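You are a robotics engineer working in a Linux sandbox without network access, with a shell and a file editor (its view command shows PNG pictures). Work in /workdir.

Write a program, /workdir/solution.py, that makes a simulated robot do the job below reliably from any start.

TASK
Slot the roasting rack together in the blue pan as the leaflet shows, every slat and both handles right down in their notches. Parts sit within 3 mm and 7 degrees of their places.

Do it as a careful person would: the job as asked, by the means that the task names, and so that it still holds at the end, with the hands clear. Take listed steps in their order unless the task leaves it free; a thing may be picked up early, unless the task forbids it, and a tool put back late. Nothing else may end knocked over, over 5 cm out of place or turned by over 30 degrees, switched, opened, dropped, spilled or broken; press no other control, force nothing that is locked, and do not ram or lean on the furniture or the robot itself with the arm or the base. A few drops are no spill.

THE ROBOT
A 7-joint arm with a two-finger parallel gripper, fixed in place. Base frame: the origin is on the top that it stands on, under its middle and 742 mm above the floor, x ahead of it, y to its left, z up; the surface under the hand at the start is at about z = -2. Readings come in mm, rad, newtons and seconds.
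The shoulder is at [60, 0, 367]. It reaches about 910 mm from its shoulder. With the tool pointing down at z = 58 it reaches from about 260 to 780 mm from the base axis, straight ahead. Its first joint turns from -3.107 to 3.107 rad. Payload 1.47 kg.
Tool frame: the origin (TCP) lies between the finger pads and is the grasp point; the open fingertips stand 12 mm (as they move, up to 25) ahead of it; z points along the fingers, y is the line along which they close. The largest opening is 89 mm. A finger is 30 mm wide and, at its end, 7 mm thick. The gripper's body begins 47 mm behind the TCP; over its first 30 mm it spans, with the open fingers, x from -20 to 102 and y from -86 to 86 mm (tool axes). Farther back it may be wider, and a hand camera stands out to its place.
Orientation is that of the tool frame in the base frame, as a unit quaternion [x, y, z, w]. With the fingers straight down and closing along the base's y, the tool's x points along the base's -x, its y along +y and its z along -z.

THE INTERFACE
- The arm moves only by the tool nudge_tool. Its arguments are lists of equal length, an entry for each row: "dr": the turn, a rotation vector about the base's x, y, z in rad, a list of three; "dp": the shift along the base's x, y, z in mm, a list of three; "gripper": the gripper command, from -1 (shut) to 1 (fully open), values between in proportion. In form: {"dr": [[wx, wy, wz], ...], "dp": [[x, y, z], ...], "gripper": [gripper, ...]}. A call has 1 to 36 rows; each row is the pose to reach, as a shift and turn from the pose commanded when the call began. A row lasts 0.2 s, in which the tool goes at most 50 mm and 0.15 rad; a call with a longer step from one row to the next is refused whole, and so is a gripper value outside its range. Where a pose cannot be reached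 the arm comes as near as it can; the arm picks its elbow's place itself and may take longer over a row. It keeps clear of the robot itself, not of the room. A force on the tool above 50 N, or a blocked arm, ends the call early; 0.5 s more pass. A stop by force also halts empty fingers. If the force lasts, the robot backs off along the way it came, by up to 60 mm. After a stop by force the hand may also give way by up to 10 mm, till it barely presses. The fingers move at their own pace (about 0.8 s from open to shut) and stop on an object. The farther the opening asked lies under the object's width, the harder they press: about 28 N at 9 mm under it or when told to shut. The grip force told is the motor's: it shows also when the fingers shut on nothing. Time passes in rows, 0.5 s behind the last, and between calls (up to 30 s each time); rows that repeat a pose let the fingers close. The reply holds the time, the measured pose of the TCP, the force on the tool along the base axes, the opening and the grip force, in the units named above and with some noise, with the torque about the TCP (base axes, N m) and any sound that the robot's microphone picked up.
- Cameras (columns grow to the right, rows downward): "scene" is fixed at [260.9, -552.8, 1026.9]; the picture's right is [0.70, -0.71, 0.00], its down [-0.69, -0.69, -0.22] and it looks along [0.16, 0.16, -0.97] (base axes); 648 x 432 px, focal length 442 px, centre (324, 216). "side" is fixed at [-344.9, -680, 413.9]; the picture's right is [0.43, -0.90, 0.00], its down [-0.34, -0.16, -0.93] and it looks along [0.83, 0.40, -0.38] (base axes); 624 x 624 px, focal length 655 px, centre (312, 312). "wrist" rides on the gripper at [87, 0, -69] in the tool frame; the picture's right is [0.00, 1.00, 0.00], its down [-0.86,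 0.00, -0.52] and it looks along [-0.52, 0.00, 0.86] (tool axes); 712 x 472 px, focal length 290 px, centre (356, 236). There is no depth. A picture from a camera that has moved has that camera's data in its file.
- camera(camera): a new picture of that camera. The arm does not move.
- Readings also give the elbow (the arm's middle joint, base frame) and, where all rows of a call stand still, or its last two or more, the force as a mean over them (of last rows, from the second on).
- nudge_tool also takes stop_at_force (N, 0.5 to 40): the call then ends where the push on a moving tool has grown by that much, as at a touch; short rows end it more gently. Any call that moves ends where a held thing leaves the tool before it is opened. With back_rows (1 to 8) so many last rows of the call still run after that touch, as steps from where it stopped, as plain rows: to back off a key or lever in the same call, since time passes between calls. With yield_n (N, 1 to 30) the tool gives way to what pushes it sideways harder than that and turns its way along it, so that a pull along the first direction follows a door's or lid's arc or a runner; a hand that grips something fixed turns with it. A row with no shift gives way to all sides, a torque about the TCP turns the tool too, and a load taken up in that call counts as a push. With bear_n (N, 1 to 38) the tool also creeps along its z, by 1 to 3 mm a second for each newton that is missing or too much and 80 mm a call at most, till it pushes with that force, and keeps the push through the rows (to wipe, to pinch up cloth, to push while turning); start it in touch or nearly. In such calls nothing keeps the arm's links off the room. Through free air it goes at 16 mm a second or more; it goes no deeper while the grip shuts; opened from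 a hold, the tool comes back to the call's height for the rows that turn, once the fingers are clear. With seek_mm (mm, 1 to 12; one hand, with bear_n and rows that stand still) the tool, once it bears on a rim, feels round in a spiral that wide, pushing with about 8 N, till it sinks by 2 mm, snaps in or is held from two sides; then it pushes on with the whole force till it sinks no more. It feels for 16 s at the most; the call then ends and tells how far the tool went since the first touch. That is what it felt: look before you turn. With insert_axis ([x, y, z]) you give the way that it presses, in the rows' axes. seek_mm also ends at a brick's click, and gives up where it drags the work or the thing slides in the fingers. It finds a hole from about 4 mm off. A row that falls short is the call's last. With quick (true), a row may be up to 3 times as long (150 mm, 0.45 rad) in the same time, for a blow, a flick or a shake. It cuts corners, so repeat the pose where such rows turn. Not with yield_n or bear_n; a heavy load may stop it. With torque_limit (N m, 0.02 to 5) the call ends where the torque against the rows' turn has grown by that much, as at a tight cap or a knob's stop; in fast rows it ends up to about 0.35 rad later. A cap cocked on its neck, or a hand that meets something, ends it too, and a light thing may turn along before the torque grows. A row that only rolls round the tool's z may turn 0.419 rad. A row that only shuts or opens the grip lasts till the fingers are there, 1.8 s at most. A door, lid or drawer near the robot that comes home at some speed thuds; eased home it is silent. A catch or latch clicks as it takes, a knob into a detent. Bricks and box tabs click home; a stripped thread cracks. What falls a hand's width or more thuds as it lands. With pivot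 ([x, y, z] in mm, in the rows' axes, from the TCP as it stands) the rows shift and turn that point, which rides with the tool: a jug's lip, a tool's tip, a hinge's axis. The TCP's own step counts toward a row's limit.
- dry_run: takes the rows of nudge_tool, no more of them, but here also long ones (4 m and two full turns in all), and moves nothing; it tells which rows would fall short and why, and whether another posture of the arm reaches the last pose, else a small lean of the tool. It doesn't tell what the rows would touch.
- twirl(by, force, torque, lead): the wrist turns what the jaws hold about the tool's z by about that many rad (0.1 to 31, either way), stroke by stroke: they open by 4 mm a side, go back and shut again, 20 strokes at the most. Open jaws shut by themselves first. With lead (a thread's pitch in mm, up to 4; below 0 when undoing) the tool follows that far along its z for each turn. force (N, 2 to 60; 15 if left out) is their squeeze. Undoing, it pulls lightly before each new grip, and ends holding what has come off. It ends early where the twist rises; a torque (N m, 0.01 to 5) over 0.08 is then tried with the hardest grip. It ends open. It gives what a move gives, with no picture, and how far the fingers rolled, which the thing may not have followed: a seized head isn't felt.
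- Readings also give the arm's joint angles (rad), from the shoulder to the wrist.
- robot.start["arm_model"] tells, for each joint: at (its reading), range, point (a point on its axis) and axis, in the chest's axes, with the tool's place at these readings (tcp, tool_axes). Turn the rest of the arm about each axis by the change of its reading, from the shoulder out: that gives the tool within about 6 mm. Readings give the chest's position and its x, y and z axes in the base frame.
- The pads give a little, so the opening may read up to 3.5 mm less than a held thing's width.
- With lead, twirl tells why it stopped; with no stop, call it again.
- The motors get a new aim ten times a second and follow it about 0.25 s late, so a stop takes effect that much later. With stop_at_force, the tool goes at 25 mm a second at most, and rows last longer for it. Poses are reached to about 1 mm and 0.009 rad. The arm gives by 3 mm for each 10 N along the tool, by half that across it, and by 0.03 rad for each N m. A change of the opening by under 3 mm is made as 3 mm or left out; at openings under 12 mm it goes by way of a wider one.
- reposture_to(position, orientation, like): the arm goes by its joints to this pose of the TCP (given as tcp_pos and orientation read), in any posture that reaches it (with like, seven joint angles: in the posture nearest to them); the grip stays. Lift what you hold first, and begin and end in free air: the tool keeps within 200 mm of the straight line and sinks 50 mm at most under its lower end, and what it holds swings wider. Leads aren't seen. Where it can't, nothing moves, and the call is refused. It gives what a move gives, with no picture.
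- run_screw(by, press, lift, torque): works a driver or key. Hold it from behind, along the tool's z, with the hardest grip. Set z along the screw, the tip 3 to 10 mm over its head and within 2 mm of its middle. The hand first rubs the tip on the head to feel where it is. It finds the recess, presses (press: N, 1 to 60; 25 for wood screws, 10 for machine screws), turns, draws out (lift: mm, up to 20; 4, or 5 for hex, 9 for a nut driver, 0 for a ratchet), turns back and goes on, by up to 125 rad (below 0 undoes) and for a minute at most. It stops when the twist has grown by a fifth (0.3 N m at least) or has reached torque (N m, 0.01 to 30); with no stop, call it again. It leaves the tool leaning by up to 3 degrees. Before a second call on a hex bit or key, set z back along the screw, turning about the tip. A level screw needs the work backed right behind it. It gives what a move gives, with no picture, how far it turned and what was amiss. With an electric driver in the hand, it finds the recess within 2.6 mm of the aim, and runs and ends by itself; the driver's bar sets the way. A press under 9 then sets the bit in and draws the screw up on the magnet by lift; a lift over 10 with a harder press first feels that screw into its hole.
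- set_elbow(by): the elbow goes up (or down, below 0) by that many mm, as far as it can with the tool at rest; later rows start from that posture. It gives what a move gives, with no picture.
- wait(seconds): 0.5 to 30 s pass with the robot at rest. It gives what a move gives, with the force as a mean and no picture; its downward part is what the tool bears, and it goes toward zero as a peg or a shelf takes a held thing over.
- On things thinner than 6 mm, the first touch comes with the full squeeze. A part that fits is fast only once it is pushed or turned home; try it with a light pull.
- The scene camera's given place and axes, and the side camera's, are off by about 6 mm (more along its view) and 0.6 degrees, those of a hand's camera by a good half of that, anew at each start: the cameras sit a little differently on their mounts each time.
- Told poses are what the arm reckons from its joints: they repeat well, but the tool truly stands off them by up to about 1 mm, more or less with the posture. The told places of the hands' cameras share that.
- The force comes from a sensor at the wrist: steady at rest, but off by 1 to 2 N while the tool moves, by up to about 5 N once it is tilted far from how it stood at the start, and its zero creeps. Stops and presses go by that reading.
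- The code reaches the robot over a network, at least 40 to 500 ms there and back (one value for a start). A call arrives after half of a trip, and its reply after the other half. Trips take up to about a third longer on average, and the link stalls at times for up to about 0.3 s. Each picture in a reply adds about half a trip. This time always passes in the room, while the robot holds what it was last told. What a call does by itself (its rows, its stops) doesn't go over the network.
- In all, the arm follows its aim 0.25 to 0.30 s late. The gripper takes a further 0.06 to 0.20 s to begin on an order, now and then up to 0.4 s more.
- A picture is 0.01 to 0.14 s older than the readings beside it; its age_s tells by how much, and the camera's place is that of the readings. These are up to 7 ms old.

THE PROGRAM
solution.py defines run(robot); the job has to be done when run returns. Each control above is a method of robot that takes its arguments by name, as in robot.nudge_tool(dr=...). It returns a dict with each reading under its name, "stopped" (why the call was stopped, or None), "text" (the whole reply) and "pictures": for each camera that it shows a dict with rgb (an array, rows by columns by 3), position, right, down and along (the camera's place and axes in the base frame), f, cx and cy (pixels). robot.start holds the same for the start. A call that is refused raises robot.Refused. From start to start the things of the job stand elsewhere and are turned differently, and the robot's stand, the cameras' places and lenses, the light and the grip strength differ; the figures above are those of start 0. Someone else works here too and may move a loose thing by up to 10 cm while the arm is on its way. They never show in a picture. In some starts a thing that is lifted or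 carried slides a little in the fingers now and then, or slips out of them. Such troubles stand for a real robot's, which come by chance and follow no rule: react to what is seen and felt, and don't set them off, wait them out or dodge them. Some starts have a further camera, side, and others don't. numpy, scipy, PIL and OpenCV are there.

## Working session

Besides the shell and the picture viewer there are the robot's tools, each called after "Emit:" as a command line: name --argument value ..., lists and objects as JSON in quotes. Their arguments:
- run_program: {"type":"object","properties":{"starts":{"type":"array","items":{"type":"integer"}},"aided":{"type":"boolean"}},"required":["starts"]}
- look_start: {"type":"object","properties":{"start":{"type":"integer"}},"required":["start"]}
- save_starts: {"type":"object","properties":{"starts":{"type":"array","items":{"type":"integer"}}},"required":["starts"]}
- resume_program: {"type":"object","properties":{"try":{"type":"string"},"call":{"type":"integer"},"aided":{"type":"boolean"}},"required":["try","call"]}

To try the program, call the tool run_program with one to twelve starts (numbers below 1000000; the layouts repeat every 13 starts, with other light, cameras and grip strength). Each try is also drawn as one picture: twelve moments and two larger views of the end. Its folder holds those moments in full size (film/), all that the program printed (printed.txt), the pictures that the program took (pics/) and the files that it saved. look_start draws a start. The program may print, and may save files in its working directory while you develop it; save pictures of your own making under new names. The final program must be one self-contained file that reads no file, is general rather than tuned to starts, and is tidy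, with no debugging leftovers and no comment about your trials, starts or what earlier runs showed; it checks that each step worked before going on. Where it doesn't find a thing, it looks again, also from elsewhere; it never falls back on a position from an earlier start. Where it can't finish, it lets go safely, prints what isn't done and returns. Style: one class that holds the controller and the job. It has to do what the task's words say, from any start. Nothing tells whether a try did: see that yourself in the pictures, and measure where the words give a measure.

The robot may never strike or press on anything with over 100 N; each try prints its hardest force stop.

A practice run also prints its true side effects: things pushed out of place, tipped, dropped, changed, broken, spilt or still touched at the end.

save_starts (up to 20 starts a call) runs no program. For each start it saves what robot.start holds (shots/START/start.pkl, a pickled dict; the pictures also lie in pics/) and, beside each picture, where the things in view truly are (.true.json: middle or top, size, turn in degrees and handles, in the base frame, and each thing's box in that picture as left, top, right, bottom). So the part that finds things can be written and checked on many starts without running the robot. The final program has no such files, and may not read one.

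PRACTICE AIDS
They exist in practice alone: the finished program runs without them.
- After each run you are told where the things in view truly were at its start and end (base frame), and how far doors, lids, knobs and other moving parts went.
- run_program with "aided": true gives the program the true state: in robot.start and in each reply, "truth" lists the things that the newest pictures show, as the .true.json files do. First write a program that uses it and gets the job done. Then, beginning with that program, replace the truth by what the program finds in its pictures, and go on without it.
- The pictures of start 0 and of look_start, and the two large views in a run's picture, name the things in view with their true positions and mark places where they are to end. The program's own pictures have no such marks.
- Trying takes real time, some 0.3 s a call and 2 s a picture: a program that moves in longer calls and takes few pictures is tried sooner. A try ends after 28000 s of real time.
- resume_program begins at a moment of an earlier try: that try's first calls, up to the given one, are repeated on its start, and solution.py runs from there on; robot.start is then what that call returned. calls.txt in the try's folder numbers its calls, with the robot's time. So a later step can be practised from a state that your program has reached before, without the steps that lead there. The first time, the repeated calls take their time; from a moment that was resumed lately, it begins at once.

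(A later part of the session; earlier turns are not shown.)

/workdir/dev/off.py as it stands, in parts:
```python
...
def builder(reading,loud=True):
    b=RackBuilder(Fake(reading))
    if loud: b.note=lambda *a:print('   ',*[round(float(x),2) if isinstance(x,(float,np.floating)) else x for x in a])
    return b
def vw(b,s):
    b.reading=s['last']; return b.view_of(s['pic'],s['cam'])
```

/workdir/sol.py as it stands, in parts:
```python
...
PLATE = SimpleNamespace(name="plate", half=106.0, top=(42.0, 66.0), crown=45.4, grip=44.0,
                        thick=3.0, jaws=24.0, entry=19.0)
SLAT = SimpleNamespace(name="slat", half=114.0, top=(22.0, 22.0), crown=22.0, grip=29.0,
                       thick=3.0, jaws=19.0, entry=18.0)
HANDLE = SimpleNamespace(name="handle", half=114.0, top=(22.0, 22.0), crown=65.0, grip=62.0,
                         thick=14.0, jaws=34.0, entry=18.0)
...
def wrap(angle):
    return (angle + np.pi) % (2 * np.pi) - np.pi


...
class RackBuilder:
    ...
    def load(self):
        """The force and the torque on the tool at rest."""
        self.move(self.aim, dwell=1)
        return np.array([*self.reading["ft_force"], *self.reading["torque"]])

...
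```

```bash
cd /workdir && sed -n 420,900p sol.py
```

```text
    def inspect(self, thing):
        """Looks at a thing from above, and from other places if it isn't found at once."""
        for aside, height in ((0, CARRY_HEIGHT), (0, SURVEY_HEIGHT), (90, 300.0), (-90, 300.0)):
            yaw = outward(thing.pose, self.slat_board.pose[2] if thing is self.pan
                          else thing.pose[2])
            point = self.world([*thing.pose[:2], yaw], [55, aside, height])
            self.travel(within(point, *EASY_REACH), upright(yaw))
            view = self.look()
            if self.find_again(thing, view) and (thing is not self.pan or self.fit_rim([view])):
                return view
        raise Unfinished("the %s is not to be found" % thing.name)

    def rim_edges(self, view, reach):
        """Where the rim meets what lies behind it: rim points, pixels, normals in the picture."""
        local, normals = outline(RIM_HALF, 30, corner=28)
        local += UP * RIM_HEIGHT
        eye = relative(self.pan.pose, self.camera_pose(view)[0])
        offsets = np.arange(-reach - 3, reach + 3.1, 0.25)
        lines = self.world(self.pan.pose, local[:, None] + offsets[:, None] * normals[:, None])
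        colours = self.sample(view, "rgb", lines)
        warmth = colours[..., 0] - colours[..., 2]
        rises = ndimage.gaussian_filter1d(warmth, 3, axis=1, order=1, mode="nearest")
        found = []
        for point, normal, profile, rise in zip(local, normals, warmth, rises):
            if (eye - point) @ normal > -5 or np.isfinite(rise).mean() < 0.8:
                continue
            at = peak(np.nan_to_num(rise))
            if not 8 < at < len(offsets) - 9 or not profile[int(at) + 8] - profile[int(at) - 8] > 15:
                continue
            edge = point + normal * (offsets[0] + 0.25 * at)
            ends = self.project(view, self.world(self.pan.pose, [edge, edge + np.cross(UP, normal)]))
            run = (ends[1] - ends[0]) / np.linalg.norm(ends[1] - ends[0])
            found.append([*point, *ends[0], run[1], -run[0]])
        return np.reshape(found, (-1, 7))

    def fit_rim(self, views, reaches=(14, 5, 2), calibrate=False, touched=None):
        """Fits the pan's pose to its rim. With calibrate, the hand camera's mount and the
        table's height are fitted too; touched is that height as the fingers felt it."""
        before = self.pan.pose, self.table, self.mount
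        state = np.array([*self.pan.pose, self.table, *self.mount])
        prior = np.array([*self.pan.pose, self.table if touched is None else touched, *[0] * 6])
        spread = np.array([30, 30, 0.3, 1.0, 20, 20, 20, 0.04, 0.04, 0.04])
        if calibrate:
            spread[3] = 40 if touched is None else 0.05
        free = 10 if calibrate else 4

        def misses(values):
            full = np.concatenate([values, state[free:]])
            rows = [((self.project(view, placed(full, e[:, :3]) + UP * full[3], full[4:])
                      - e[:, 3:5]) * e[:, 5:]).sum(1) for view, e in zip(views, edges)]
            return np.concatenate(rows + [((full - prior) / spread)[:free]])

        for reach in reaches:
            edges = [self.rim_edges(view, reach) for view in views]
            fit = least_squares(misses, state[:free], loss="cauchy", f_scale=0.15 * reach,
                                x_scale=spread[:free])
            state[:free] = fit.x
            self.pan.pose = state[:3].copy()
            if calibrate:
                self.table, self.mount = state[3], state[4:].copy()
        agreeing = np.vstack(edges)[np.abs(fit.fun[:-free]) < 0.7]
        counts = [np.isclose(np.abs(agreeing[:, axis]), RIM_HALF[axis]).sum() for axis in (0, 1)]
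        self.note('rim', state[:free], counts, len(fit.fun) - free, np.median(np.abs(fit.fun)))  # DEV
        if min(counts) < 8 * len(views) or len(agreeing) < 0.6 * (len(fit.fun) - free):
            self.pan.pose, self.table, self.mount = before
            return False
        return True

    def strip(self, view, kind, pose, foot, xs, ys):
        """The colours along a part's upper edge and beside it, indexed [x, y]."""
        tops = np.interp(np.abs(xs), (0, kind.half), kind.top)
        return self.sample(view, "rgb", self.world(pose, grid(xs, ys, foot + tops)))

    def trace_line(self, view, kind, pose, foot, reach, swing):
        """Corrects a part's pose across its length, by its upper edge. None if not seen."""
        xs = np.arange(58.0 if kind is HANDLE else -100.0, kind.half - 5, 2.0)
        ys = np.arange(-reach - 9, reach + 9.1, 0.25)
        colours = ndimage.gaussian_filter1d(self.strip(view, kind, pose, foot, xs, ys), 2, axis=1)
        steps = np.roll(colours, -3, axis=1) - np.roll(colours, 3, axis=1)
        ridge = np.sqrt(np.maximum(0, -(np.roll(steps, 6, 1) * np.roll(steps, -6, 1)).sum(2)))
        shifts = np.arange(-reach, reach + 0.01, 0.1)
        slopes = np.linspace(-swing, swing, 2 * int(swing / 0.002) + 1)
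        middle = xs.mean()
        across = shifts[:, None, None] + slopes[:, None] * (xs - middle)
        along = np.broadcast_to(np.arange(len(xs)), across.shape)
        votes = ndimage.map_coordinates(ridge, [along, (across - ys[0]) * 4], order=1,
                                        mode="nearest")
        total = np.nansum(np.sqrt(votes), axis=2)
        i, j = np.unravel_index(np.argmax(total), total.shape)
        seen = votes[i, j][np.isfinite(votes[i, j])]
        self.note('line', shifts[i], np.degrees(slopes[j]), len(seen), np.median(seen))  # DEV
        if len(seen) < 12 or np.median(seen) < 12:
            return None
        origin = placed(pose, [0, shifts[i] - slopes[j] * middle, 0])
        return np.array([origin[0], origin[1], pose[2] + slopes[j]])

    def trace_end(self, view, kind, pose, foot, reach):
        """Corrects a part's pose along its length, by the end under the camera."""
        xs = kind.half + np.arange(-reach - 6, reach + 6.1, 0.2)
        colours = self.strip(view, kind, pose, foot, xs, np.array([-3.6, -3, -0.7, 0, 0.7, 3, 3.6]))
        shown = np.isfinite(colours).all((1, 2))
        xs, colours = xs[shown], colours[shown]
        if len(xs) < 50:
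            return None
        core = colours[:, 2:5].mean(1)
        stands_out = np.minimum(np.linalg.norm(core - colours[:, :2].mean(1), axis=1),
                                np.linalg.norm(core - colours[:, 5:].mean(1), axis=1))
        change = np.linalg.norm(ndimage.gaussian_filter1d(core, 2, axis=0, order=1), axis=1)
        places = np.arange(25, len(xs) - 10)
        drops = np.array([np.sqrt(stands_out[i - 25:i]).mean() - np.sqrt(stands_out[i:]).mean()
                          for i in places])
        rough = places[np.argmax(drops)]
        end = xs[rough - 8] + 0.2 * peak(change[rough - 8:rough + 9])
        self.note('end', end - kind.half, xs[rough] - kind.half, drops.max())  # DEV
        if drops.max() < 2.0:
            return None
        return np.array([*placed(pose, [end - kind.half, 0, 0])[:2], pose[2]])

    def handle_lean(self, view, pose, foot):
        """How far a handle leans to the left of its bar at that pose. None if no red shows."""
        ys = np.arange(-20, 20.1, 0.25)
        points = self.world(pose, grid(np.arange(-10.0, 32.0, 2.0), ys, foot + RED_HEIGHT))
        colours = self.sample(view, "rgb", points)
        red = colours[..., 0] + 0.6 * colours[..., 2] - 2.15 * colours[..., 1] > 0
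        rows = red[np.abs(red.sum(1) * 0.25 - HANDLE.thick) < 3]
        if len(rows) < 5:
            return None
        return np.median(rows @ ys / rows.sum(1)) / (RED_HEIGHT - BAR_HEIGHT)

    def free_table(self):
        """A function that tells how far points are from whatever isn't open table."""
        cell = 4.0
        axis = np.arange(-1150, 1151, cell)
        points = grid(axis, axis, self.table)
        free = np.zeros(points.shape[:2], bool)
        for view in self.surveys:
            warmth = np.nan_to_num(self.sample(view, "warm", points))
            free |= warmth > max(0.12, 0.6 * np.nanpercentile(view.warm, 90))
        for thing in self.things:
            for pose in (thing.home, thing.pose):
                free |= (np.abs(relative(pose, points)[..., :2]) < np.add(thing.half, 14)).all(2)
        free = ndimage.binary_closing(ndimage.binary_opening(free), iterations=5)
        x, y = points[..., 0], points[..., 1]
        free &= ~((x > STAND[0]) & (x < STAND[1]) & (y > STAND[2]) & (y < STAND[3]))
        room = (ndimage.distance_transform_edt(free) - ndimage.distance_transform_edt(~free)) * cell
        room = ndimage.gaussian_filter(room, 1.0)
        return lambda spots: ndimage.map_coordinates(
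            room, (spots[:, :2].T - axis[0]) / cell, order=1, mode="nearest")

    # ---------------------------------------------------------------- getting to know the table

    def survey(self):
        """Finds the pan and the boards, the table's height and the hand camera's mount."""
        self.jaws = 0.0
        self.move(np.array([*self.aim[:2], max(self.aim[2], SURVEY_HEIGHT)]), dwell=4)
        self.discover([self.pan], SHOULDER, 850, [self.look("scene"), self.look()])
        for _ in range(3):
            if self.calibrate():
                break
        else:
            raise Unfinished("the pan's rim cannot be made out")
        self.surveys.append(self.look("scene"))
        self.discover(self.things[1:], self.pan.pose, 480, self.surveys[1:3], self.surveys[-1:])
        self.surveys += [self.inspect(board) for board in self.things[1:]]
        for thing in self.things:
            thing.home = thing.pose.copy()

    def discover(self, things, centre, span, *view_sets):
        """Searches the given views, and then new ones from all round, for unlocated things."""
        def more_views():
            yield from view_sets
            for angle in sorted((-1.5, -0.9, -0.3, 0.3, 0.9, 1.5),
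                                key=lambda a: abs(a - bearing(self.aim) + 0.4)):
                point = SHOULDER * [1, 1, 0] + heading(angle) * 520 + UP * (SURVEY_HEIGHT + 30)
                self.travel(point, upright(angle))
                yield [self.look("scene")]
                yield [self.look()]

        for views in more_views():
            for thing in things:
                if thing.pose is None:
                    full_turn = 2 * np.pi if thing is self.plate_board else np.pi
                    self.find(thing, views, centre, span, np.arange(0, full_turn, 0.06))
            missing = [thing.name for thing in things if thing.pose is None]
            if not missing:
                return
        raise Unfinished("not found: " + ", ".join(missing))

    def calibrate(self):
        """Sees the pan from three sides and touches its floor. False if that doesn't agree."""
        yaw = bearing(self.pan.pose)
        point = within([*self.pan.pose[:2], SURVEY_HEIGHT], 300.0, 660.0)
        twist = lean_and_twist(self.aim, self.aim_rot)[1]
        self.travel(point, upright(yaw - 0.7 * twist))
        self.unwind(point, upright(yaw))
        views = [self.look()]
        if not self.find_again(self.pan, views[0]):
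            self.pan.pose = None
            self.discover([self.pan], SHOULDER, 850, views)
            return False
        for side in (yaw + np.pi / 2, yaw - np.pi / 2):
            point = self.world([*self.pan.pose[:2], side], [70, 0, CARRY_HEIGHT])
            self.travel(within(point, *EASY_REACH), upright(side))
            views.append(self.look())
        self.surveys = views
        if not self.fit_rim(views, (22, 12, 5, 2), calibrate=True):
            return False
        floor = within(self.world(self.pan.pose, [0, 0, PAN_FLOOR + FINGERTIP]), *EASY_REACH)
        self.travel(floor + UP * 75, self.aim_rot)
        self.move(floor + UP * 16, step=5, stop_at_force=8)
        touched = self.table + self.lower_to(floor[2] - 20, 4) - 20
        self.move(floor + UP * 100)
        self.note('touched', touched, self.table)  # DEV
        return (abs(touched - self.table) < 18
                and self.fit_rim(views, (4, 2), calibrate=True, touched=touched))

    # ---------------------------------------------------------------- sliding things into reach

    def work_points(self, thing):
        """Where the hand still has to go on a thing, in the thing's frame."""
        if thing is self.pan:
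            points = [seat.at for seat in self.seats if not seat.done]
        else:
            points = [(0, slot.y, 0) for slot in thing.slots if slot.kind]
        return np.reshape(points, (-1, 3))

    def out_of_reach(self, thing, pose):
        spread = radius(placed(pose, self.work_points(thing)))
        return np.maximum(0, np.maximum(EASY_REACH[0] - spread, spread - EASY_REACH[1]))

    def plan_shifts(self):
        """The smallest shifts over open table that bring all work into easy reach."""
        room = self.free_table()
        rims = [placed(thing.pose, outline(thing.half, 9)[0]) for thing in self.things]
        couples = [(0, 1), (0, 2), (1, 2)]

        def faults(values):
            shifts = np.pad(values.reshape(3, 2), ((0, 0), (0, 1)))
            poses = [thing.pose + shift for thing, shift in zip(self.things, shifts)]
            rows = [0.03 * values]
            for thing, pose, rim, shift in zip(self.things, poses, rims, shifts):
                rows.append(self.out_of_reach(thing, pose))
                rows += [0.4 * np.maximum(0, 12 - room(rim + s * shift)) for s in (0.5, 1.0)]
                if thing is not self.pan:
                    along, across, _ = np.abs(shift @ turn(UP * pose[2]))
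                    rows.append([0.05 * along, 0.5 * max(0, along - 0.2 * across)])
            rows.append([max(0, 14 - gap_between(poses[a], self.things[a].half,
                                                 poses[b], self.things[b].half))
                         for a, b in couples])
            return np.concatenate(rows)

        return least_squares(faults, np.full(6, 0.1), x_scale=50.0).x.reshape(3, 2)

    def bring_into_reach(self):
        for _ in range(3):
            if all(self.out_of_reach(t, t.pose).max(initial=0) < 12 for t in self.things):
                return
            shifts = self.plan_shifts()
            self.note('plan', shifts.ravel())  # DEV
            self.rearrange([(thing, thing.pose + [*shift, 0])
                            for thing, shift in zip(self.things, shifts)], 7.0)

    def rearrange(self, goals, tolerance):
        """Slides things to their goals, always that one first which has the most room."""
        def room_at_goal(entry):
            thing, goal = entry
            return min(gap_between(goal, thing.half, other.pose, other.half)
                       for other in self.things if other is not thing)

        while goals:
            goals = sorted(goals, key=room_at_goal)
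            thing, goal = goals.pop()
            if np.linalg.norm((goal - thing.pose)[:2]) > tolerance:
                self.inspect(thing)
            for _ in range(4):
                if np.linalg.norm((goal - thing.pose)[:2]) <= tolerance:
                    break
                if not self.slide(thing, goal):
                    break
                self.inspect(thing)

    def holds_on(self, thing):
        """Places to take a thing by: (point between the pads, its depth along the tool, the
        tool's yaw, thickness, opening, the tool's axis to lean about, reluctance)."""
        holds = []
        if thing is self.pan:
            slats_in = self.seats[2].done
            for side in (-1, 1):
                holds.append(([side * 143.5, 0, 20], FINGERTIP, np.pi / 2, 4.0, 22.0, None, 0))
                if not slats_in:
                    holds.append(([0, side * 121.0, 20], FINGERTIP, 0.0, 4.0, 22.0, None, 0))
            if slats_in:
                holds.append(([0, 0, LOWEST_SEAT + 10], FINGERTIP, 0.0, 3.0, 14.0, None, 45))
            return holds
        for slot in thing.slots:
            if slot.kind is HANDLE:
                holds.append(([0, slot.y, BOARD_TOP + RED_HEIGHT], 10.0, 0.0, 14.0, 36.0, 0, 40))
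            elif slot.kind:
                holds.append(([0, slot.y, BOARD_TOP + slot.kind.grip], 0.0, 0.0, 3.0,
                              slot.kind.jaws, None, 0))
        if not holds:
            holds = [([side * BLOCK_AT, slot.y, BOARD_TOP + 2], FINGERTIP, np.pi / 2, 14.0, 34.0,
                      1, 0) for slot in thing.slots for side in (-1, 1)]
        return holds

    def clear_of_rack(self, point, rot):
        """Whether the camera and the back of the hand keep off the rack in the pan."""
        bulges = np.array([(x, y, z) for x, z in ((102, -47), (60, -47), (-40, -77), (-75, -77))
                           for y in (-20, 20)])
        spots = relative(self.pan.pose, point + bulges @ rot.T - UP * self.table)
        return not (np.abs(spots) < [125, 115, 125]).all(1).any()

    def plan_slide(self, thing, goal):
        """The hold that takes a thing farthest toward its goal, with the least leverage."""
        change = np.array([*(goal - thing.pose)[:2], wrap(goal[2] - thing.pose[2])])
        length = np.linalg.norm(change[:2])
        way = change * [1, 1, 0] / length
        poses = []
        for share in np.linspace(0, 1, int(length / 4) + 2):
            pose = thing.pose + share * change
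            if any(gap_between(pose, thing.half, other.pose, other.half)
                   < min(2, gap_between(thing.pose, thing.half, other.pose, other.half)) - 4
                   for other in self.things if other is not thing):
                break
            poses.append(pose)
        plans = []
        for spot, depth, yaw, thick, jaws, hinge, reluctance in self.holds_on(thing):
            lever = placed((0, 0, thing.pose[2]), spot)
            effort = reluctance + abs(np.cross(way, lever)[2]) - 0.1 * way @ lever
            leans = [0.0] if hinge is None else np.arange(-7, 8) * 0.075
            for flip, lean in ((flip, lean) for flip in (0, np.pi) for lean in leans):
                tilt = turn(np.eye(3)[hinge or 0] * lean)
                raised = np.add(spot, UP * 15 * abs(np.sin(lean)) * (hinge == 1))
                path = []
                for pose in poses:
                    rot = upright(pose[2] + yaw + flip) @ tilt
                    point = self.world(pose, raised) - depth * rot[:, 2]
                    if not (reachable(point, rot) and (hinge != 1 or self.clear_of_rack(point, rot))):
                        break
                    path.append((point, rot))
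                if len(path) > 1:
                    cost = (20 * (len(poses) - len(path)) + effort + 250 * abs(lean)
                            + 8 * abs(lean_and_twist(*path[0])[1]))
                    plans.append(SimpleNamespace(cost=cost, start=path[0], end=path[-1],
                                                 thick=thick, jaws=jaws))
        return min(plans, key=lambda plan: plan.cost, default=None)

    def slide(self, thing, goal):
        """Takes hold of a thing and slides it over the table. False if there is no way to."""
        plan = self.plan_slide(thing, goal)
        if plan is None:
            return False
        point, rot = plan.start
        self.note('slide', thing.name, point, plan.end[0], lean_and_twist(point, rot), plan.thick)  # DEV
        self.jaws = plan.jaws
        self.travel(point - 55 * rot[:, 2], rot)
        self.move(point - 30 * rot[:, 2], rot)
        if not self.move(point, step=5, stop_at_force=8):
            self.set_jaws(0.0)
            self.note('hold', self.reading['opening'], self.reading['ft_force'])  # DEV
            if self.grips(plan.thick):
                self.move(*plan.end, step=5, stop_at_force=35)
                strain = self.load()
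                self.note('slid', self.reading['opening'], strain, self.tool()[0] - plan.end[0])  # DEV
                self.move(self.aim + GIVE_ACROSS * strain[:3] * [1, 1, 0])
            self.set_jaws(plan.jaws)
        self.move(self.aim - 55 * self.aim_rot[:, 2], step=20)
        return True

    # ---------------------------------------------------------------- handling the parts

    def overhang(self, kind):
        """How far from its middle a part is taken, so that its end lies under the camera."""
        view = self.surveys[0]
        ahead = (self.camera_pose(view)[0] - view.tool[0]) @ view.tool[1][:, 0]
        return min(kind.half - ahead, 22.0 if kind is HANDLE else 32.0)

    def grip_pose(self, kind, pose, foot):
        return self.world(pose, [self.overhang(kind), 0, foot + kind.grip]), upright(pose[2])

    def facing(self, kind, pose, foot):
        """The part's pose, turned end for end if the arm can take it better that way."""
        def effort(choice):
            point, rot = self.grip_pose(kind, choice, foot)
            strain = max(0, radius(point) - EASY_REACH[1] - 15) / 5
            return 10 * (not reachable(point, rot)) + strain + abs(lean_and_twist(point, rot)[1])

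        return min((pose, pose + [0, 0, np.pi]), key=effort)

    def slot_pose(self, board, slot, kind):
        middle = placed(board.pose, [0, slot.y, 0])
        return self.facing(kind, np.array([*middle[:2], board.pose[2]]), BOARD_TOP)

    def seat_pose(self, seat):
        middle = placed(self.pan.pose, seat.at)
        return self.facing(seat.kind, np.array([*middle[:2], self.pan.pose[2] + seat.yaw]),
                           seat.at[2])

    def sight_part(self, board, slot):
        """Hovers over a part on its board till the picture shows it right under the hand."""
        kind = slot.kind
        for _ in range(5):
            self.bring_into_reach()
            expected = self.slot_pose(board, slot, kind)
            point, rot = self.grip_pose(kind, expected, BOARD_TOP)
            if not reachable(point, rot):
                raise Unfinished("a %s is out of reach" % kind.name)
            self.jaws = kind.jaws
            self.travel(point + UP * 65 + 8 * rot[:, 0], rot)
            view = self.look()
            if not self.find_again(board, view):
                self.inspect(board)
                continue
            pose = self.slot_pose(board, slot, kind)
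            if np.linalg.norm((pose - expected)[:2]) > 5 or abs(wrap(pose[2] - expected[2])) > 0.05:
                continue
            pose = self.trace_line(view, kind, pose, BOARD_TOP, 5, 0.012 if kind is HANDLE else 0.03)
            if pose is not None:
                pose = self.trace_end(view, kind, pose, BOARD_TOP, 20)
            if pose is None:
                self.inspect(board)
                continue
            if kind is HANDLE:
                lean = self.handle_lean(view, pose, BOARD_TOP) or 0.0
                self.note('lean', np.degrees(lean))  # DEV
                pose[:2] = placed(pose, [0, -16 * lean, 0])[:2]
            return pose
        raise Unfinished("a %s cannot be made out on its board" % kind.name)

    def pick(self, kind):
        """Lifts the farthest part of that kind out of its board."""
        board = self.slat_board if kind is SLAT else self.plate_board
        slot = max((slot for slot in board.slots if slot.kind is kind),
                   key=lambda slot: radius(placed(board.pose, [0, slot.y, 0])))
        for _ in range(4):
            point, rot = self.grip_pose(kind, self.sight_part(board, slot), BOARD_TOP)
            self.move(point + UP * (kind.crown + FINGERTIP - kind.grip + 12), rot, step=20)
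            if not self.move(point, step=5, stop_at_force=8):
                self.set_jaws(0.0)
                self.note('grip', self.reading['opening'], self.reading['ft_force'], self.tool()[0] - point)  # DEV
                if self.grips(kind.thick):
                    depth = self.tool()[0][2] - self.table - BOARD_TOP
                    self.move(point + UP * 25, step=6)
                    if self.grips(kind.thick):
                        slot.kind = None
                        self.held = SimpleNamespace(kind=kind, board=board, slot=slot, offset=np.array(
                            [-self.overhang(kind), 0, depth]))
                        return
                self.set_jaws(kind.jaws)
            self.move(point + UP * 65, step=20)
        raise Unfinished("a %s could not be picked up" % kind.name)

    def check_held(self):
        if not self.grips(self.held.kind.thick):
            name, self.held = self.held.kind.name, None
            raise Unfinished("a %s slipped out of the fingers" % name)

    def carrying_pose(self, pose, foot):
        """The tool's pose that puts the held part at that pose and height."""
        rot = upright(pose[2])
        return self.world(pose, [0, 0, foot]) - rot @ self.held.offset, rot

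    def sight_held(self, view):
        """Measures where the held part sits in the fingers. False if its end isn't seen."""
        kind, offset = self.held.kind, self.held.offset
        point, rot = view.tool
        middle = point + rot @ (offset * [1, 0, 1])
        foot = (middle + kind.half * rot[:, 0])[2] - self.table
        expected = np.array([*middle[:2], np.arctan2(rot[1, 0], rot[0, 0])])
        pose = self.trace_line(view, kind, expected, foot, 4 if kind is HANDLE else 1, 0.0)
        if pose is not None:
            pose = self.trace_end(view, kind, pose, foot, 14)
        if pose is None:
            return False
        along, aside, _ = relative(expected, [*pose[:2], 0])
        self.note('held', along, aside)  # DEV
        offset[0] += along
        offset[1] = -1.35 * aside if kind is HANDLE else 0.0
        return True

    def line_up(self, seat):
```

```bash
cd /workdir && sed -n 900,1021p sol.py; cat dev/off.py; cat dev/t.py; ls dev v
```

```text
    def line_up(self, seat):
        """Carries the part over its seat and measures it and the pan in one picture, with the
        part's end held out over the rim, where the background is plain."""
        beyond = 32.0 if seat.kind is PLATE else 46.0
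        for attempt in range(6):
            point, rot = self.carrying_pose(self.seat_pose(seat), seat.at[2])
            spot = within(point + UP * 50 + (beyond - 14 * (attempt % 3)) * rot[:, 0], NEAREST, 710.0)
            if np.linalg.norm((spot - self.aim)[:2]) < 60:
                self.move(np.array([*self.aim[:2], spot[2]]), step=10)
                self.move(spot, rot, dwell=1)
            else:
                self.travel(spot, rot)
            self.check_held()
            view, before = self.look(), self.pan.pose
            if not self.fit_rim([view], (6, 2)):
                self.inspect(self.pan)
            elif self.sight_held(view) and np.linalg.norm((self.pan.pose - before)[:2]) < 8:
                return
        raise Unfinished("a %s cannot be lined up with the pan" % seat.kind.name)

    def ease_in(self, height, tare):
        """Presses the held part down toward that TCP height, giving way to whatever pushes it
        aside. Tells how far above it stays."""
        gap = self.lower_to(height - 2, 6) - 2
        for _ in range(5):
            self.move(np.array([*self.aim[:2], self.tool()[0][2] - 2.5]), dwell=2)
            strain = np.array([*self.reading["ft_force"], *self.reading["torque"]]) - tare
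            gap = self.tool()[0][2] - height
            self.note('ease', gap, strain[:3] @ self.aim_rot, strain[3:] @ self.aim_rot)  # DEV
            if gap < 1.0:
                break
            give = np.clip(0.25 * strain[:3] * [1, 1, 0], -0.8, 0.8)
            twist = np.clip(GIVE_TURN * strain[5], -0.006, 0.006)
            self.move(self.aim + give + UP * 2.5, turn(UP * twist) @ self.aim_rot)
            before, gap = gap, self.lower_to(height - 2, 9, step=1.5) - 2
            if before - gap < 0.3 and np.linalg.norm(give) < 0.4:
                break
        return gap

    def insert(self, seat):
        """Lowers the held part into its joints and lets go once it is well in."""
        kind = seat.kind
        for dither in ((0, 0), (0, 0), (0.9, 0.9), (-0.9, -0.9), (0.9, -0.9), (-0.9, 0.9)):
            self.line_up(seat)
            point, rot = self.carrying_pose(self.seat_pose(seat), seat.at[2])
            point = point + rot @ [*dither, 0]
            self.move(np.array([*point[:2], self.aim[2]]), rot)
            self.move(point + UP * (kind.entry + 6), step=10, dwell=1)
            spot, spot_rot = self.tool()
            self.move(self.aim + (point - spot) * [1, 1, 0] - UP * 2,
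                      turn(0.7 * turn_between(spot_rot, rot)) @ self.aim_rot, dwell=2)
            tare = np.array([*self.reading["ft_force"], *self.reading["torque"]])
            self.note('hover', self.tool()[0] - point, np.degrees(turn_between(rot, self.tool()[1])))  # DEV
            self.check_held()
            if self.ease_in(point[2], tare) < 4.0:
                self.let_go(kind)
                return
        raise Unfinished("a %s does not go into its place" % kind.name)

    def let_go(self, kind):
        self.move(np.array([*self.aim[:2], self.tool()[0][2] - 0.7]))
        self.set_jaws(kind.thick + 11)
        self.held = None
        self.move(self.aim + UP * (kind.crown + FINGERTIP - kind.grip + 12), step=12)

    def press_home(self, seat):
        """Presses on the part's middle with shut fingers, and tells how high it stands."""
        pose = self.seat_pose(seat)
        crown = self.world(pose, [0, 3.5, seat.at[2] + seat.kind.crown + FINGERTIP])
        self.jaws = 0.0
        self.move(crown + UP * 10, upright(pose[2]), dwell=2)
        gap = self.lower_to(crown[2] - 4, 4 if seat.kind is HANDLE else 10) - 4
        self.note('pressed', gap)  # DEV
        self.move(crown + UP * 12, step=10)
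        return gap

    def stands_upright(self, seat):
        """Whether a seated handle stands straight, as seen from above."""
        pose = self.seat_pose(seat)
        point, rot = self.grip_pose(HANDLE, pose, seat.at[2])
        self.jaws = HANDLE.jaws
        self.travel(point + UP * 50 + 30 * rot[:, 0], rot, height=0.0)
        view = self.look()
        self.fit_rim([view], (6, 2))
        pose = self.trace_line(view, HANDLE, self.seat_pose(seat), seat.at[2], 3, 0.0)
        lean = None if pose is None else self.handle_lean(view, pose, seat.at[2])
        self.note('upright', lean if lean is None else np.degrees(lean))  # DEV
        return lean is not None and abs(lean) < 0.05

    def fit_part(self, seat):
        self.pick(seat.kind)
        self.insert(seat)
        if abs(self.press_home(seat)) > 2.0:
            raise Unfinished("a %s is not right down in its place" % seat.kind.name)
        if seat.kind is HANDLE:
            self.stands_upright(seat)
        seat.done = True

    # ---------------------------------------------------------------- the job

    def build(self):
        self.survey()
        self.bring_into_reach()
        for seat in self.seats:
            self.fit_part(seat)
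        self.rearrange([(thing, thing.home) for thing in self.things], 12.0)

    def withdraw(self):
        self.move(np.array([*self.aim[:2], max(self.aim[2], self.table + CARRY_HEIGHT)]))

    def run(self):
        try:
            self.build()
            print("The rack is slotted together.")
        except (Unfinished, self.robot.Refused) as trouble:
            missing = [seat.kind.name for seat in self.seats if not seat.done]
            print("Not done: %s. Still to go in: %s." % (trouble, ", ".join(missing) or "nothing"))
        self.withdraw()


def run(robot):
    RackBuilder(robot).run()
import sys,time,glob,json; sys.path.insert(0,'/workdir')
from geo import pickle,np,cv2,sheet
import sol
from sol import *
np.set_printoptions(suppress=True,precision=3,linewidth=170)
class Fake:
    def __init__(s,start): s.start=start
def builder(reading,loud=True):
    b=RackBuilder(Fake(reading))
    if loud: b.note=lambda *a:print('   ',*[round(float(x),2) if isinstance(x,(float,np.floating)) else x for x in a])
    return b
def vw(b,s):
    b.reading=s['last']; return b.view_of(s['pic'],s['cam'])
from off import *
ims=[]
for st in (0,1,5,7,8,9):
    S={s['tag']:s for s in pickle.load(open(f'runs/006_start{st}/shots.pkl','rb'))}
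    d=pickle.load(open(f'shots/{st}/start.pkl','rb')); b=builder(d); t0=time.time(); print(st)
    tz=[t for t in S['c0']['o']['truth'] if 'pan' in t['name']][0]['foot_top_z'][0]
    b.discover([b.pan],SHOULDER,850,[b.view_of(d['pictures'][c],c) for c in ('scene','wrist')])
    V=[vw(b,S[k]) for k in ('c0','c1','c2')]
    b.find_again(b.pan,V[0]); b.fit_rim(V,(22,12,5,2),True); b.fit_rim(V,(4,2),True,tz)
    b.surveys=V+[vw(b,S['scene'])]
    b.discover(b.things[1:],b.pan.pose,480,V[1:],b.surveys[-1:])
    for t,k in ((b.slat_board,'slat'),(b.plate_board,'handle')):
        b.surveys.append(vw(b,S[k+'hi'])); b.find_again(t,b.surveys[-1]); b.find_again(t,vw(b,S[k+'lo']))
    for t in b.things: t.home=t.pose.copy()
    sh=b.plan_shifts(); print('  plan',sh.ravel(),time.time()-t0)
    room=b.free_table(); c=b.pan.pose; P=grid(np.arange(-600,600,2.5)+c[0],np.arange(-600,600,2.5)+c[1],0)
    im=np.nan_to_num(b.sample(b.surveys[3],'rgb',P)); im[room(P.reshape(-1,3)).reshape(P.shape[:2])<0,1]=160; im=im.astype(np.uint8)
    for t,s in zip(b.things,sh):
        q=(placed(t.pose+[*s,0],outline(t.half,2)[0][[0,1,3,2]])[:,1::-1]-c[1::-1]+600)/2.5
        cv2.polylines(im,[q.astype(np.int32)],True,(255,0,255),1)
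    ims.append(im)
sheet(ims,3,'v/a.png')
dev:
base.py
cal1.py
cal2.py
e1.py
e2.py
e3.py
e4.py
geo.py
off.py
sheet.py
t.py
x2.npy

v:
a.png
```

View /workdir/v/a.png

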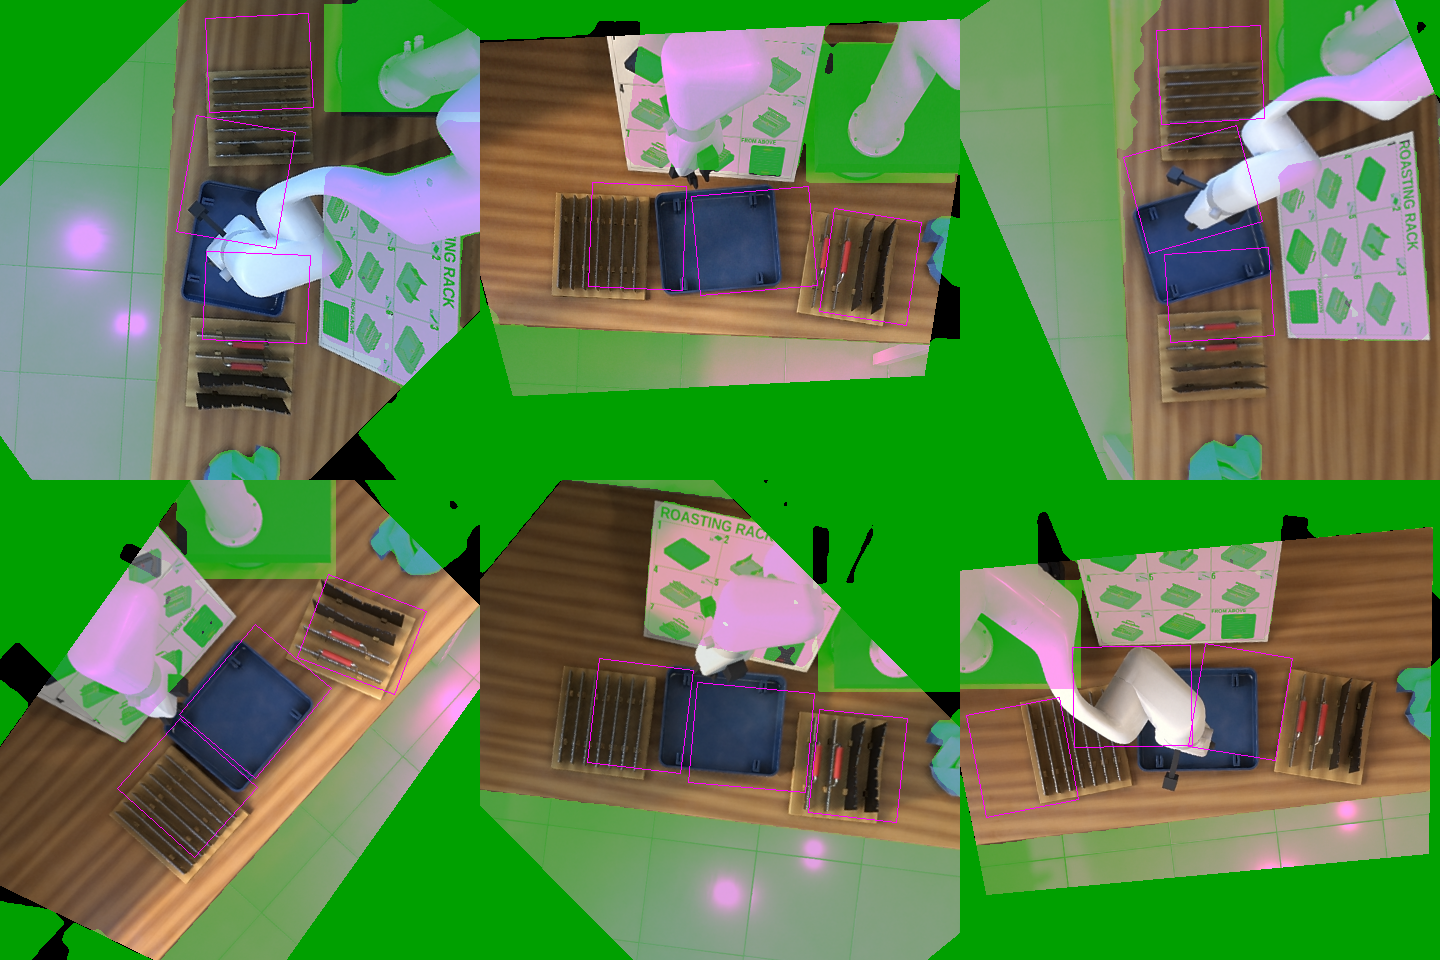

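View /workdir/start0/pics/000_scene.png

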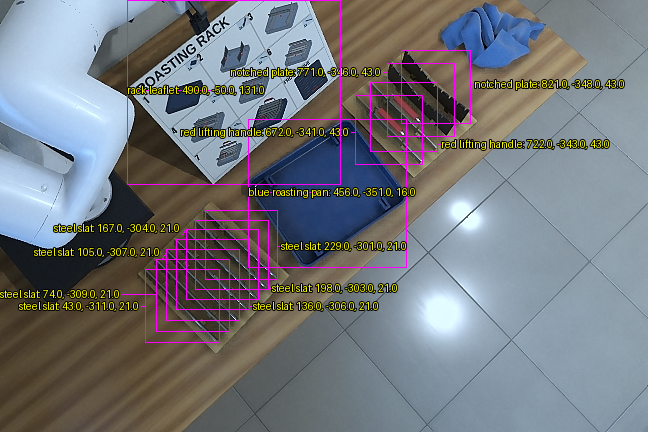

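```bash
cd /workdir && python3 - <<'E'
import pickle
S=pickle.load(open('runs/006_start0/shots.pkl','rb'))
for t in S[0]['o']['truth']: print(t)
print(S[0]['last'].keys())
print(S[0]['pic'].keys())
E
cat dev/sheet.py; cat dev/geo.py | head -40; ls runs; ls runs/006_start0
```

```text
{'name': 'blue roasting pan', 'centre': [456.0, -351.0, 16.0], 'size': [290.0, 245.0, 36.0], 'yaw': -10.0, 'tilt': 0, 'foot_top_z': [-2.0, 34.0]}
{'name': 'notched plate', 'centre': [771.0, -346.0, 43.0], 'size': [212.0, 3.0, 66.0], 'yaw': 87.0, 'tilt': 0, 'foot_top_z': [10.0, 76.0]}
{'name': 'notched plate', 'centre': [821.0, -348.0, 43.0], 'size': [212.0, 3.0, 66.0], 'yaw': 87.0, 'tilt': 0, 'foot_top_z': [10.0, 76.0]}
{'name': 'red lifting handle', 'centre': [672.0, -341.0, 43.0], 'size': [228.0, 14.0, 65.0], 'yaw': 87.0, 'tilt': 0, 'foot_top_z': [10.0, 75.0]}
{'name': 'steel slat', 'centre': [43.0, -311.0, 21.0], 'size': [228.0, 3.0, 22.0], 'yaw': 93.0, 'tilt': 0, 'foot_top_z': [10.0, 32.0]}
{'name': 'steel slat', 'centre': [74.0, -309.0, 21.0], 'size': [228.0, 3.0, 22.0], 'yaw': 93.0, 'tilt': 0, 'foot_top_z': [10.0, 32.0]}
{'name': 'steel slat', 'centre': [105.0, -307.0, 21.0], 'size': [228.0, 3.0, 22.0], 'yaw': 93.0, 'tilt': 0, 'foot_top_z': [10.0, 32.0]}
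{'name': 'steel slat', 'centre': [136.0, -306.0, 21.0], 'size': [228.0, 3.0, 22.0], 'yaw': 93.0, 'tilt': 0, 'foot_top_z': [10.0, 32.0]}
{'name': 'steel slat', 'centre': [167.0, -304.0, 21.0], 'size': [228.0, 3.0, 22.0], 'yaw': 93.0, 'tilt': 0, 'foot_top_z': [10.0, 32.0]}
{'name': 'steel slat', 'centre': [198.0, -303.0, 21.0], 'size': [228.0, 3.0, 22.0], 'yaw': 93.0, 'tilt': 0, 'foot_top_z': [10.0, 32.0]}
{'name': 'steel slat', 'centre': [229.0, -301.0, 21.0], 'size': [228.0, 3.0, 22.0], 'yaw': 93.0, 'tilt': 0, 'foot_top_z': [10.0, 32.0]}
{'name': 'red lifting handle', 'centre': [722.0, -343.0, 43.0], 'size': [228.0, 14.0, 65.0], 'yaw': 87.0, 'tilt': 0, 'foot_top_z': [10.0, 75.0]}
{'name': 'rack leaflet', 'centre': [490.0, -50.0, 131.0], 'size': [420.0, 193.0, 265.0], 'yaw': -1.0, 'tilt': 0, 'foot_top_z': [-2.0, 264.0]}
{'name': 'plate board', 'centre': [746.0, -344.0, 10.0], 'size': [220.0, 260.0, 24.0], 'yaw': -3.0, 'tilt': 0, 'foot_top_z': [-2.0, 22.0]}
dict_keys(['stopped', 'text', 'clock', 'tcp_pos', 'orientation', 'ft_force', 'torque', 'opening', 'finger_force', 'joint angles', 'elbow', 'chest position', 'chest axes', 'truth'])
dict_keys(['position', 'right', 'down', 'along', 'f', 'cx', 'cy', 'age_s', 'rgb'])
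import pickle,sys,cv2,numpy as np
def sheet(ims,cols,name,scale=1):
    ims=[np.ascontiguousarray(i) for i in ims]
    h=max(i.shape[0] for i in ims); w=max(i.shape[1] for i in ims)
    ims=[np.pad(i,((0,h-i.shape[0]),(0,w-i.shape[1]),(0,0))) for i in ims]
    while len(ims)%cols: ims.append(ims[0]*0)
    im=np.vstack([np.hstack(ims[i:i+cols]) for i in range(0,len(ims),cols)])
    if scale!=1: im=cv2.resize(im,None,fx=scale,fy=scale,interpolation=cv2.INTER_CUBIC if scale>1 else cv2.INTER_AREA)
    cv2.imwrite(name,im[:,:,::-1])
import pickle,numpy as np,cv2
from scipy.optimize import least_squares
from scipy.ndimage import map_coordinates, gaussian_filter1d
from scipy.spatial.transform import Rotation as Rot
from sheet import sheet
np.set_printoptions(suppress=True,precision=3,linewidth=160)
def cam(p,cal):
    R=Rot.from_matrix(np.column_stack([p['right'],p['down'],p['along']])).as_matrix()
    return np.array(p['position'])+R@cal[:3],R@Rot.from_rotvec(cal[3:6]).as_matrix()
def proj(p,cal,P):
    c,R=cam(p,cal); q=(P-c)@R; z=np.maximum(q[...,2:],1)
    return q[...,:2]/z*p['f']+[p['cx']-.5,p['cy']-.5]
def T(pose,P):
    c,s=np.cos(pose[3]),np.sin(pose[3]); return np.asarray(P,float)@np.array([[c,s,0],[-s,c,0],[0,0,1]])+pose[:3]
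def rect(p,cal,o,u,v,ur,vr,sc,grid=10):
    U,V=np.meshgrid(np.arange(ur[0],ur[1],1/sc),np.arange(vr[1],vr[0],-1/sc))
    P=np.array(o)+U[...,None]*np.array(u)+V[...,None]*np.array(v)
    uv=proj(p,cal,P).astype(np.float32)
    im=cv2.remap(p['rgb'],uv[...,0],uv[...,1],cv2.INTER_CUBIC)
    im=(255*(im/255.)**0.7).astype(np.uint8)
    if grid:
        for a in np.arange(np.ceil(ur[0]/grid)*grid,ur[1],grid):
            cv2.putText(im,'%g'%a,(int((a-ur[0])*sc)-8,10),0,0.35,(255,255,0),1)
            for b in np.arange(np.ceil(vr[0]/grid)*grid,vr[1],grid):
                cv2.circle(im,(int(round((a-ur[0])*sc)),int(round((vr[1]-b)*sc))),1,(0,255,0),-1)
                cv2.putText(im,'%g'%b,(0,int((vr[1]-b)*sc)+3),0,0.35,(255,255,0),1)
    return im
002_start0
003_start2
005_start2
006_start0
006_start1
006_start5
006_start7
006_start8
006_start9
calls.txt
film
film.png
pics
printed.txt
shots.pkl
solution.py
```

```bash
cd /workdir && cat > dev/wrap.py <<'E'


# ======================= development wrapper =======================
import pickle, sys, time, traceback, base64, zlib, copy
np.set_printoptions(suppress=True, precision=2, linewidth=200)
RESUME = None
ENTRY = None


class Dev(RackBuilder):
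    def __init__(self, robot):
        self.log, self.shots, self.states, self.calls = [], [], [], 0
        outer = self

        class Spy:
            start, Refused = robot.start, robot.Refused

            def __getattr__(self, name):
                def call(**k):
                    outer.calls += 1
                    r = getattr(robot, name)(**k)
                    outer.last_reply = r
                    return r
                return call
        super().__init__(Spy())
        self.t0 = time.process_time()

    def note(self, *words):
        def f(w):
            if isinstance(w, (float, np.floating)):
                return '%.2f' % w
            if isinstance(w, (list, tuple)):
                return '[' + ' '.join(f(x) for x in w) + ']'
            if isinstance(w, np.ndarray):
                return f(w.tolist())
            return str(w)
        self.log.append('%4d %6.1f ' % (self.calls, self.reading.get('clock', 0)) + ' '.join(f(w) for w in words))
        with open('log.txt', 'a') as o:
            o.write(self.log[-1] + '\n')

    def state(self):
        skip = ('robot', 'log', 'shots', 'states', 'calls', 'last_reply', 'reading', 'surveys', 't0', 'room')
        return pickle.dumps({k: v for k, v in self.__dict__.items() if k not in skip})

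    def look(self, camera='wrist'):
        view = super().look(camera)
        r = self.last_reply
        pic = dict(r['pictures'][camera])
        pic['rgb'] = cv2.imencode('.png', np.asarray(pic['rgb']))[1]
        tag = sys._getframe(1).f_code.co_name
        self.note('LOOK', len(self.shots), tag, camera)
        self.shots.append(dict(tag=tag, cam=camera, pic=pic, last={k: v for k, v in self.reading.items() if k != 'pictures'},
                               truth=r.get('truth'), state=self.state(), call=self.calls))
        return view

    def fit_part(self, seat):
        self.note('=== PART', self.seats.index(seat) if False else [s is seat for s in self.seats].index(True), seat.kind.name)
        self.states.append((self.calls, self.state()))
        return super().fit_part(seat)

    def rearrange(self, *a, **k):
        self.note('=== REARRANGE')
        self.states.append((self.calls, self.state()))
        return super().rearrange(*a, **k)

    def restore(self, blob):
        self.__dict__.update(pickle.loads(blob))
        kinds = {k.name: k for k in (PLATE, SLAT, HANDLE)}
        for o in self.seats + self.slat_board.slots + self.plate_board.slots + [self.held]:
            for key, val in (vars(o).items() if o else ()):
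                if getattr(val, 'name', None) in kinds:
                    setattr(o, key, kinds[val.name])

    def survey(self):
        if RESUME is None:
            return super().survey()
        self.restore(zlib.decompress(base64.b64decode(RESUME)))


def run(robot):
    d = Dev(robot)
    try:
        if ENTRY:
            ENTRY(d)
        else:
            d.run()
    except Exception:
        d.note(traceback.format_exc())
        print(traceback.format_exc()[-900:])
    print('calls', d.calls, 'clock', d.reading.get('clock'), 'cpu %.0f' % (time.process_time() - d.t0),
          '|', '; '.join(l[12:] for l in d.log if '!!' in l)[:700])
    pickle.dump(d.shots, open('shots.pkl', 'wb'))
    pickle.dump(d.states, open('states.pkl', 'wb'))
E
cat > dev/mk.py <<'E'
"""python3 dev/mk.py [run_dir call] [extra.py]: builds solution.py = sol.py + wrapper"""
import sys,pickle,base64,zlib
s=open('/workdir/sol.py').read()+open('/workdir/dev/wrap.py').read()
a=sys.argv[1:]
extra=[x for x in a if x.endswith('.py')]; a=[x for x in a if not x.endswith('.py')]
if a:
    st=dict(pickle.load(open(a[0]+'/states.pkl','rb')))
    st.update({x['call']:x['state'] for x in pickle.load(open(a[0]+'/shots.pkl','rb')) if x['call'] not in st})
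    s=s.replace('RESUME = None','RESUME = %r'%base64.b64encode(zlib.compress(st[int(a[1])])))
for x in extra: s+='\n'+open(x).read()
open('/workdir/solution.py','w').write(s)
compile(s,'solution.py','exec')
E
cat >> dev/off.py <<'E'
def load(run):
    S=pickle.load(open(glob.glob(f'/workdir/runs/{run}*')[0]+'/shots.pkl','rb'))
    for s in S:
        if s['pic']['rgb'].ndim<3: s['pic']['rgb']=cv2.imdecode(s['pic']['rgb'],1)
    return S
def at(s,loud=True):
    """builder in the state in which the shot was taken, and the view"""
    b=builder(s['last'],loud); b.__dict__.update(pickle.loads(s['state']))
    kinds={k.name:k for k in (PLATE,SLAT,HANDLE)}
    for o in b.seats+b.slat_board.slots+b.plate_board.slots+[b.held]:
        for key,val in (vars(o).items() if o else ()):
            if getattr(val,'name',None) in kinds: setattr(o,key,kinds[val.name])
    return b,vw(b,s)
E
python3 dev/mk.py; python3 -c "
from types import SimpleNamespace as S
import numpy as np
print(S(a=1)==S(a=1))"
```

```text
True
```

Emit:
run_program --starts '[2,0]' --aided true

```text
start 2: the program ran to its end; ended at 194 s after 150 calls; force stops 0; side effects: rack plate1 is still touched; picture: runs/007_start2/film.png
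truly, at the start (base frame, mm): blue roasting pan middle [325.0, -334.0, 18.0], turned 76.0 degrees; notched plate middle [336.0, -2.0, 45.0], turned 179.0 degrees; notched plate middle [337.0, 48.0, 45.0], turned 179.0 degrees; red lifting handle middle [334.0, -102.0, 44.0], turned 179.0 degrees; steel slat middle [267.0, -740.0, 23.0], turned 175.0 degrees; steel slat middle [269.0, -709.0, 23.0], turned 175.0 degrees; steel slat middle [272.0, -678.0, 23.0], turned 175.0 degrees; steel slat middle [275.0, -647.0, 23.0], turned 175.0 degrees; steel slat middle [278.0, -616.0, 23.0], turned 175.0 degrees; steel slat middle [281.0, -585.0, 23.0], turned 175.0 degrees; steel slat middle [283.0, -555.0, 23.0], turned 175.0 degrees; red lifting handle middle [335.0, -52.0, 44.0], turned 179.0 degrees; rack leaflet middle [-23.0, -361.0, 132.0], turned 93.0 degrees; slat board middle [275.0, -647.0, 10.0], turned 85.0 degrees
truly, at the end (base frame, mm): blue roasting pan middle [344.0, -284.0, 18.0], turned 75.0 degrees; notched plate middle [335.0, 38.0, 45.0], turned 180.0 degrees; notched plate middle [384.0, -288.0, 327.0], turned 175.0 degrees; red lifting handle middle [335.0, -62.0, 44.0], turned 180.0 degrees; steel slat middle [261.0, -666.0, 23.0], turned 175.0 degrees; steel slat middle [264.0, -635.0, 23.0], turned 175.0 degrees; steel slat middle [266.0, -604.0, 23.0], turned 175.0 degrees; steel slat middle [262.0, -572.0, 23.0], turned 175.0 degrees; steel slat middle [272.0, -542.0, 23.0], turned 175.0 degrees; steel slat middle [275.0, -511.0, 23.0], turned 175.0 degrees; steel slat middle [278.0, -480.0, 23.0], turned 175.0 degrees; red lifting handle middle [335.0, -15.0, 44.0], turned 180.0 degrees
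Not done: a plate cannot be lined up with the pan. Still to go in: plate, plate, slat, slat, slat, slat, slat, slat, slat, handle, handle.
calls 150 clock 193.7 cpu 8 |

start 0: the program ran to its end; ended at 113 s after 62 calls; force stops 0; side effects: none; picture: runs/007_start0/film.png
truly, at the start (base frame, mm): blue roasting pan middle [456.0, -351.0, 16.0], turned -10.0 degrees; notched plate middle [771.0, -346.0, 43.0], turned 87.0 degrees; notched plate middle [821.0, -348.0, 43.0], turned 87.0 degrees; red lifting handle middle [672.0, -341.0, 43.0], turned 87.0 degrees; steel slat middle [43.0, -311.0, 21.0], turned 93.0 degrees; steel slat middle [74.0, -309.0, 21.0], turned 93.0 degrees; steel slat middle [105.0, -307.0, 21.0], turned 93.0 degrees; steel slat middle [136.0, -306.0, 21.0], turned 93.0 degrees; steel slat middle [167.0, -304.0, 21.0], turned 93.0 degrees; steel slat middle [198.0, -303.0, 21.0], turned 93.0 degrees; steel slat middle [229.0, -301.0, 21.0], turned 93.0 degrees; red lifting handle middle [722.0, -343.0, 43.0], turned 87.0 degrees; rack leaflet middle [490.0, -50.0, 131.0], turned -1.0 degrees
truly, at the end (base frame, mm): blue roasting pan middle [316.0, -360.0, 16.0], turned -9.0 degrees; notched plate middle [633.0, -312.0, 43.0], turned 88.0 degrees; notched plate middle [683.0, -313.0, 43.0], turned 88.0 degrees; red lifting handle middle [531.0, -308.0, 43.0], turned 88.0 degrees; steel slat middle [-75.0, -310.0, 21.0], turned 93.0 degrees; steel slat middle [-43.0, -309.0, 21.0], turned 93.0 degrees; steel slat middle [-12.0, -308.0, 21.0], turned 93.0 degrees; steel slat middle [19.0, -306.0, 21.0], turned 93.0 degrees; steel slat middle [50.0, -305.0, 21.0], turned 93.0 degrees; steel slat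 middle [81.0, -304.0, 21.0], turned 93.0 degrees; steel slat middle [112.0, -302.0, 21.0], turned 93.0 degrees; red lifting handle middle [583.0, -310.0, 43.0], turned 88.0 degrees; plate board middle [608.0, -311.0, 10.0], turned -2.0 degrees; rack leaflet middle [490.0, -50.0, 131.0], turned -1.0 degrees
Not done: the arm cannot reach a place that it needs. Still to go in: plate, plate, slat, slat, slat, slat, slat, slat, slat, handle, handle.
calls 62 clock 112.7 cpu 5 |
```

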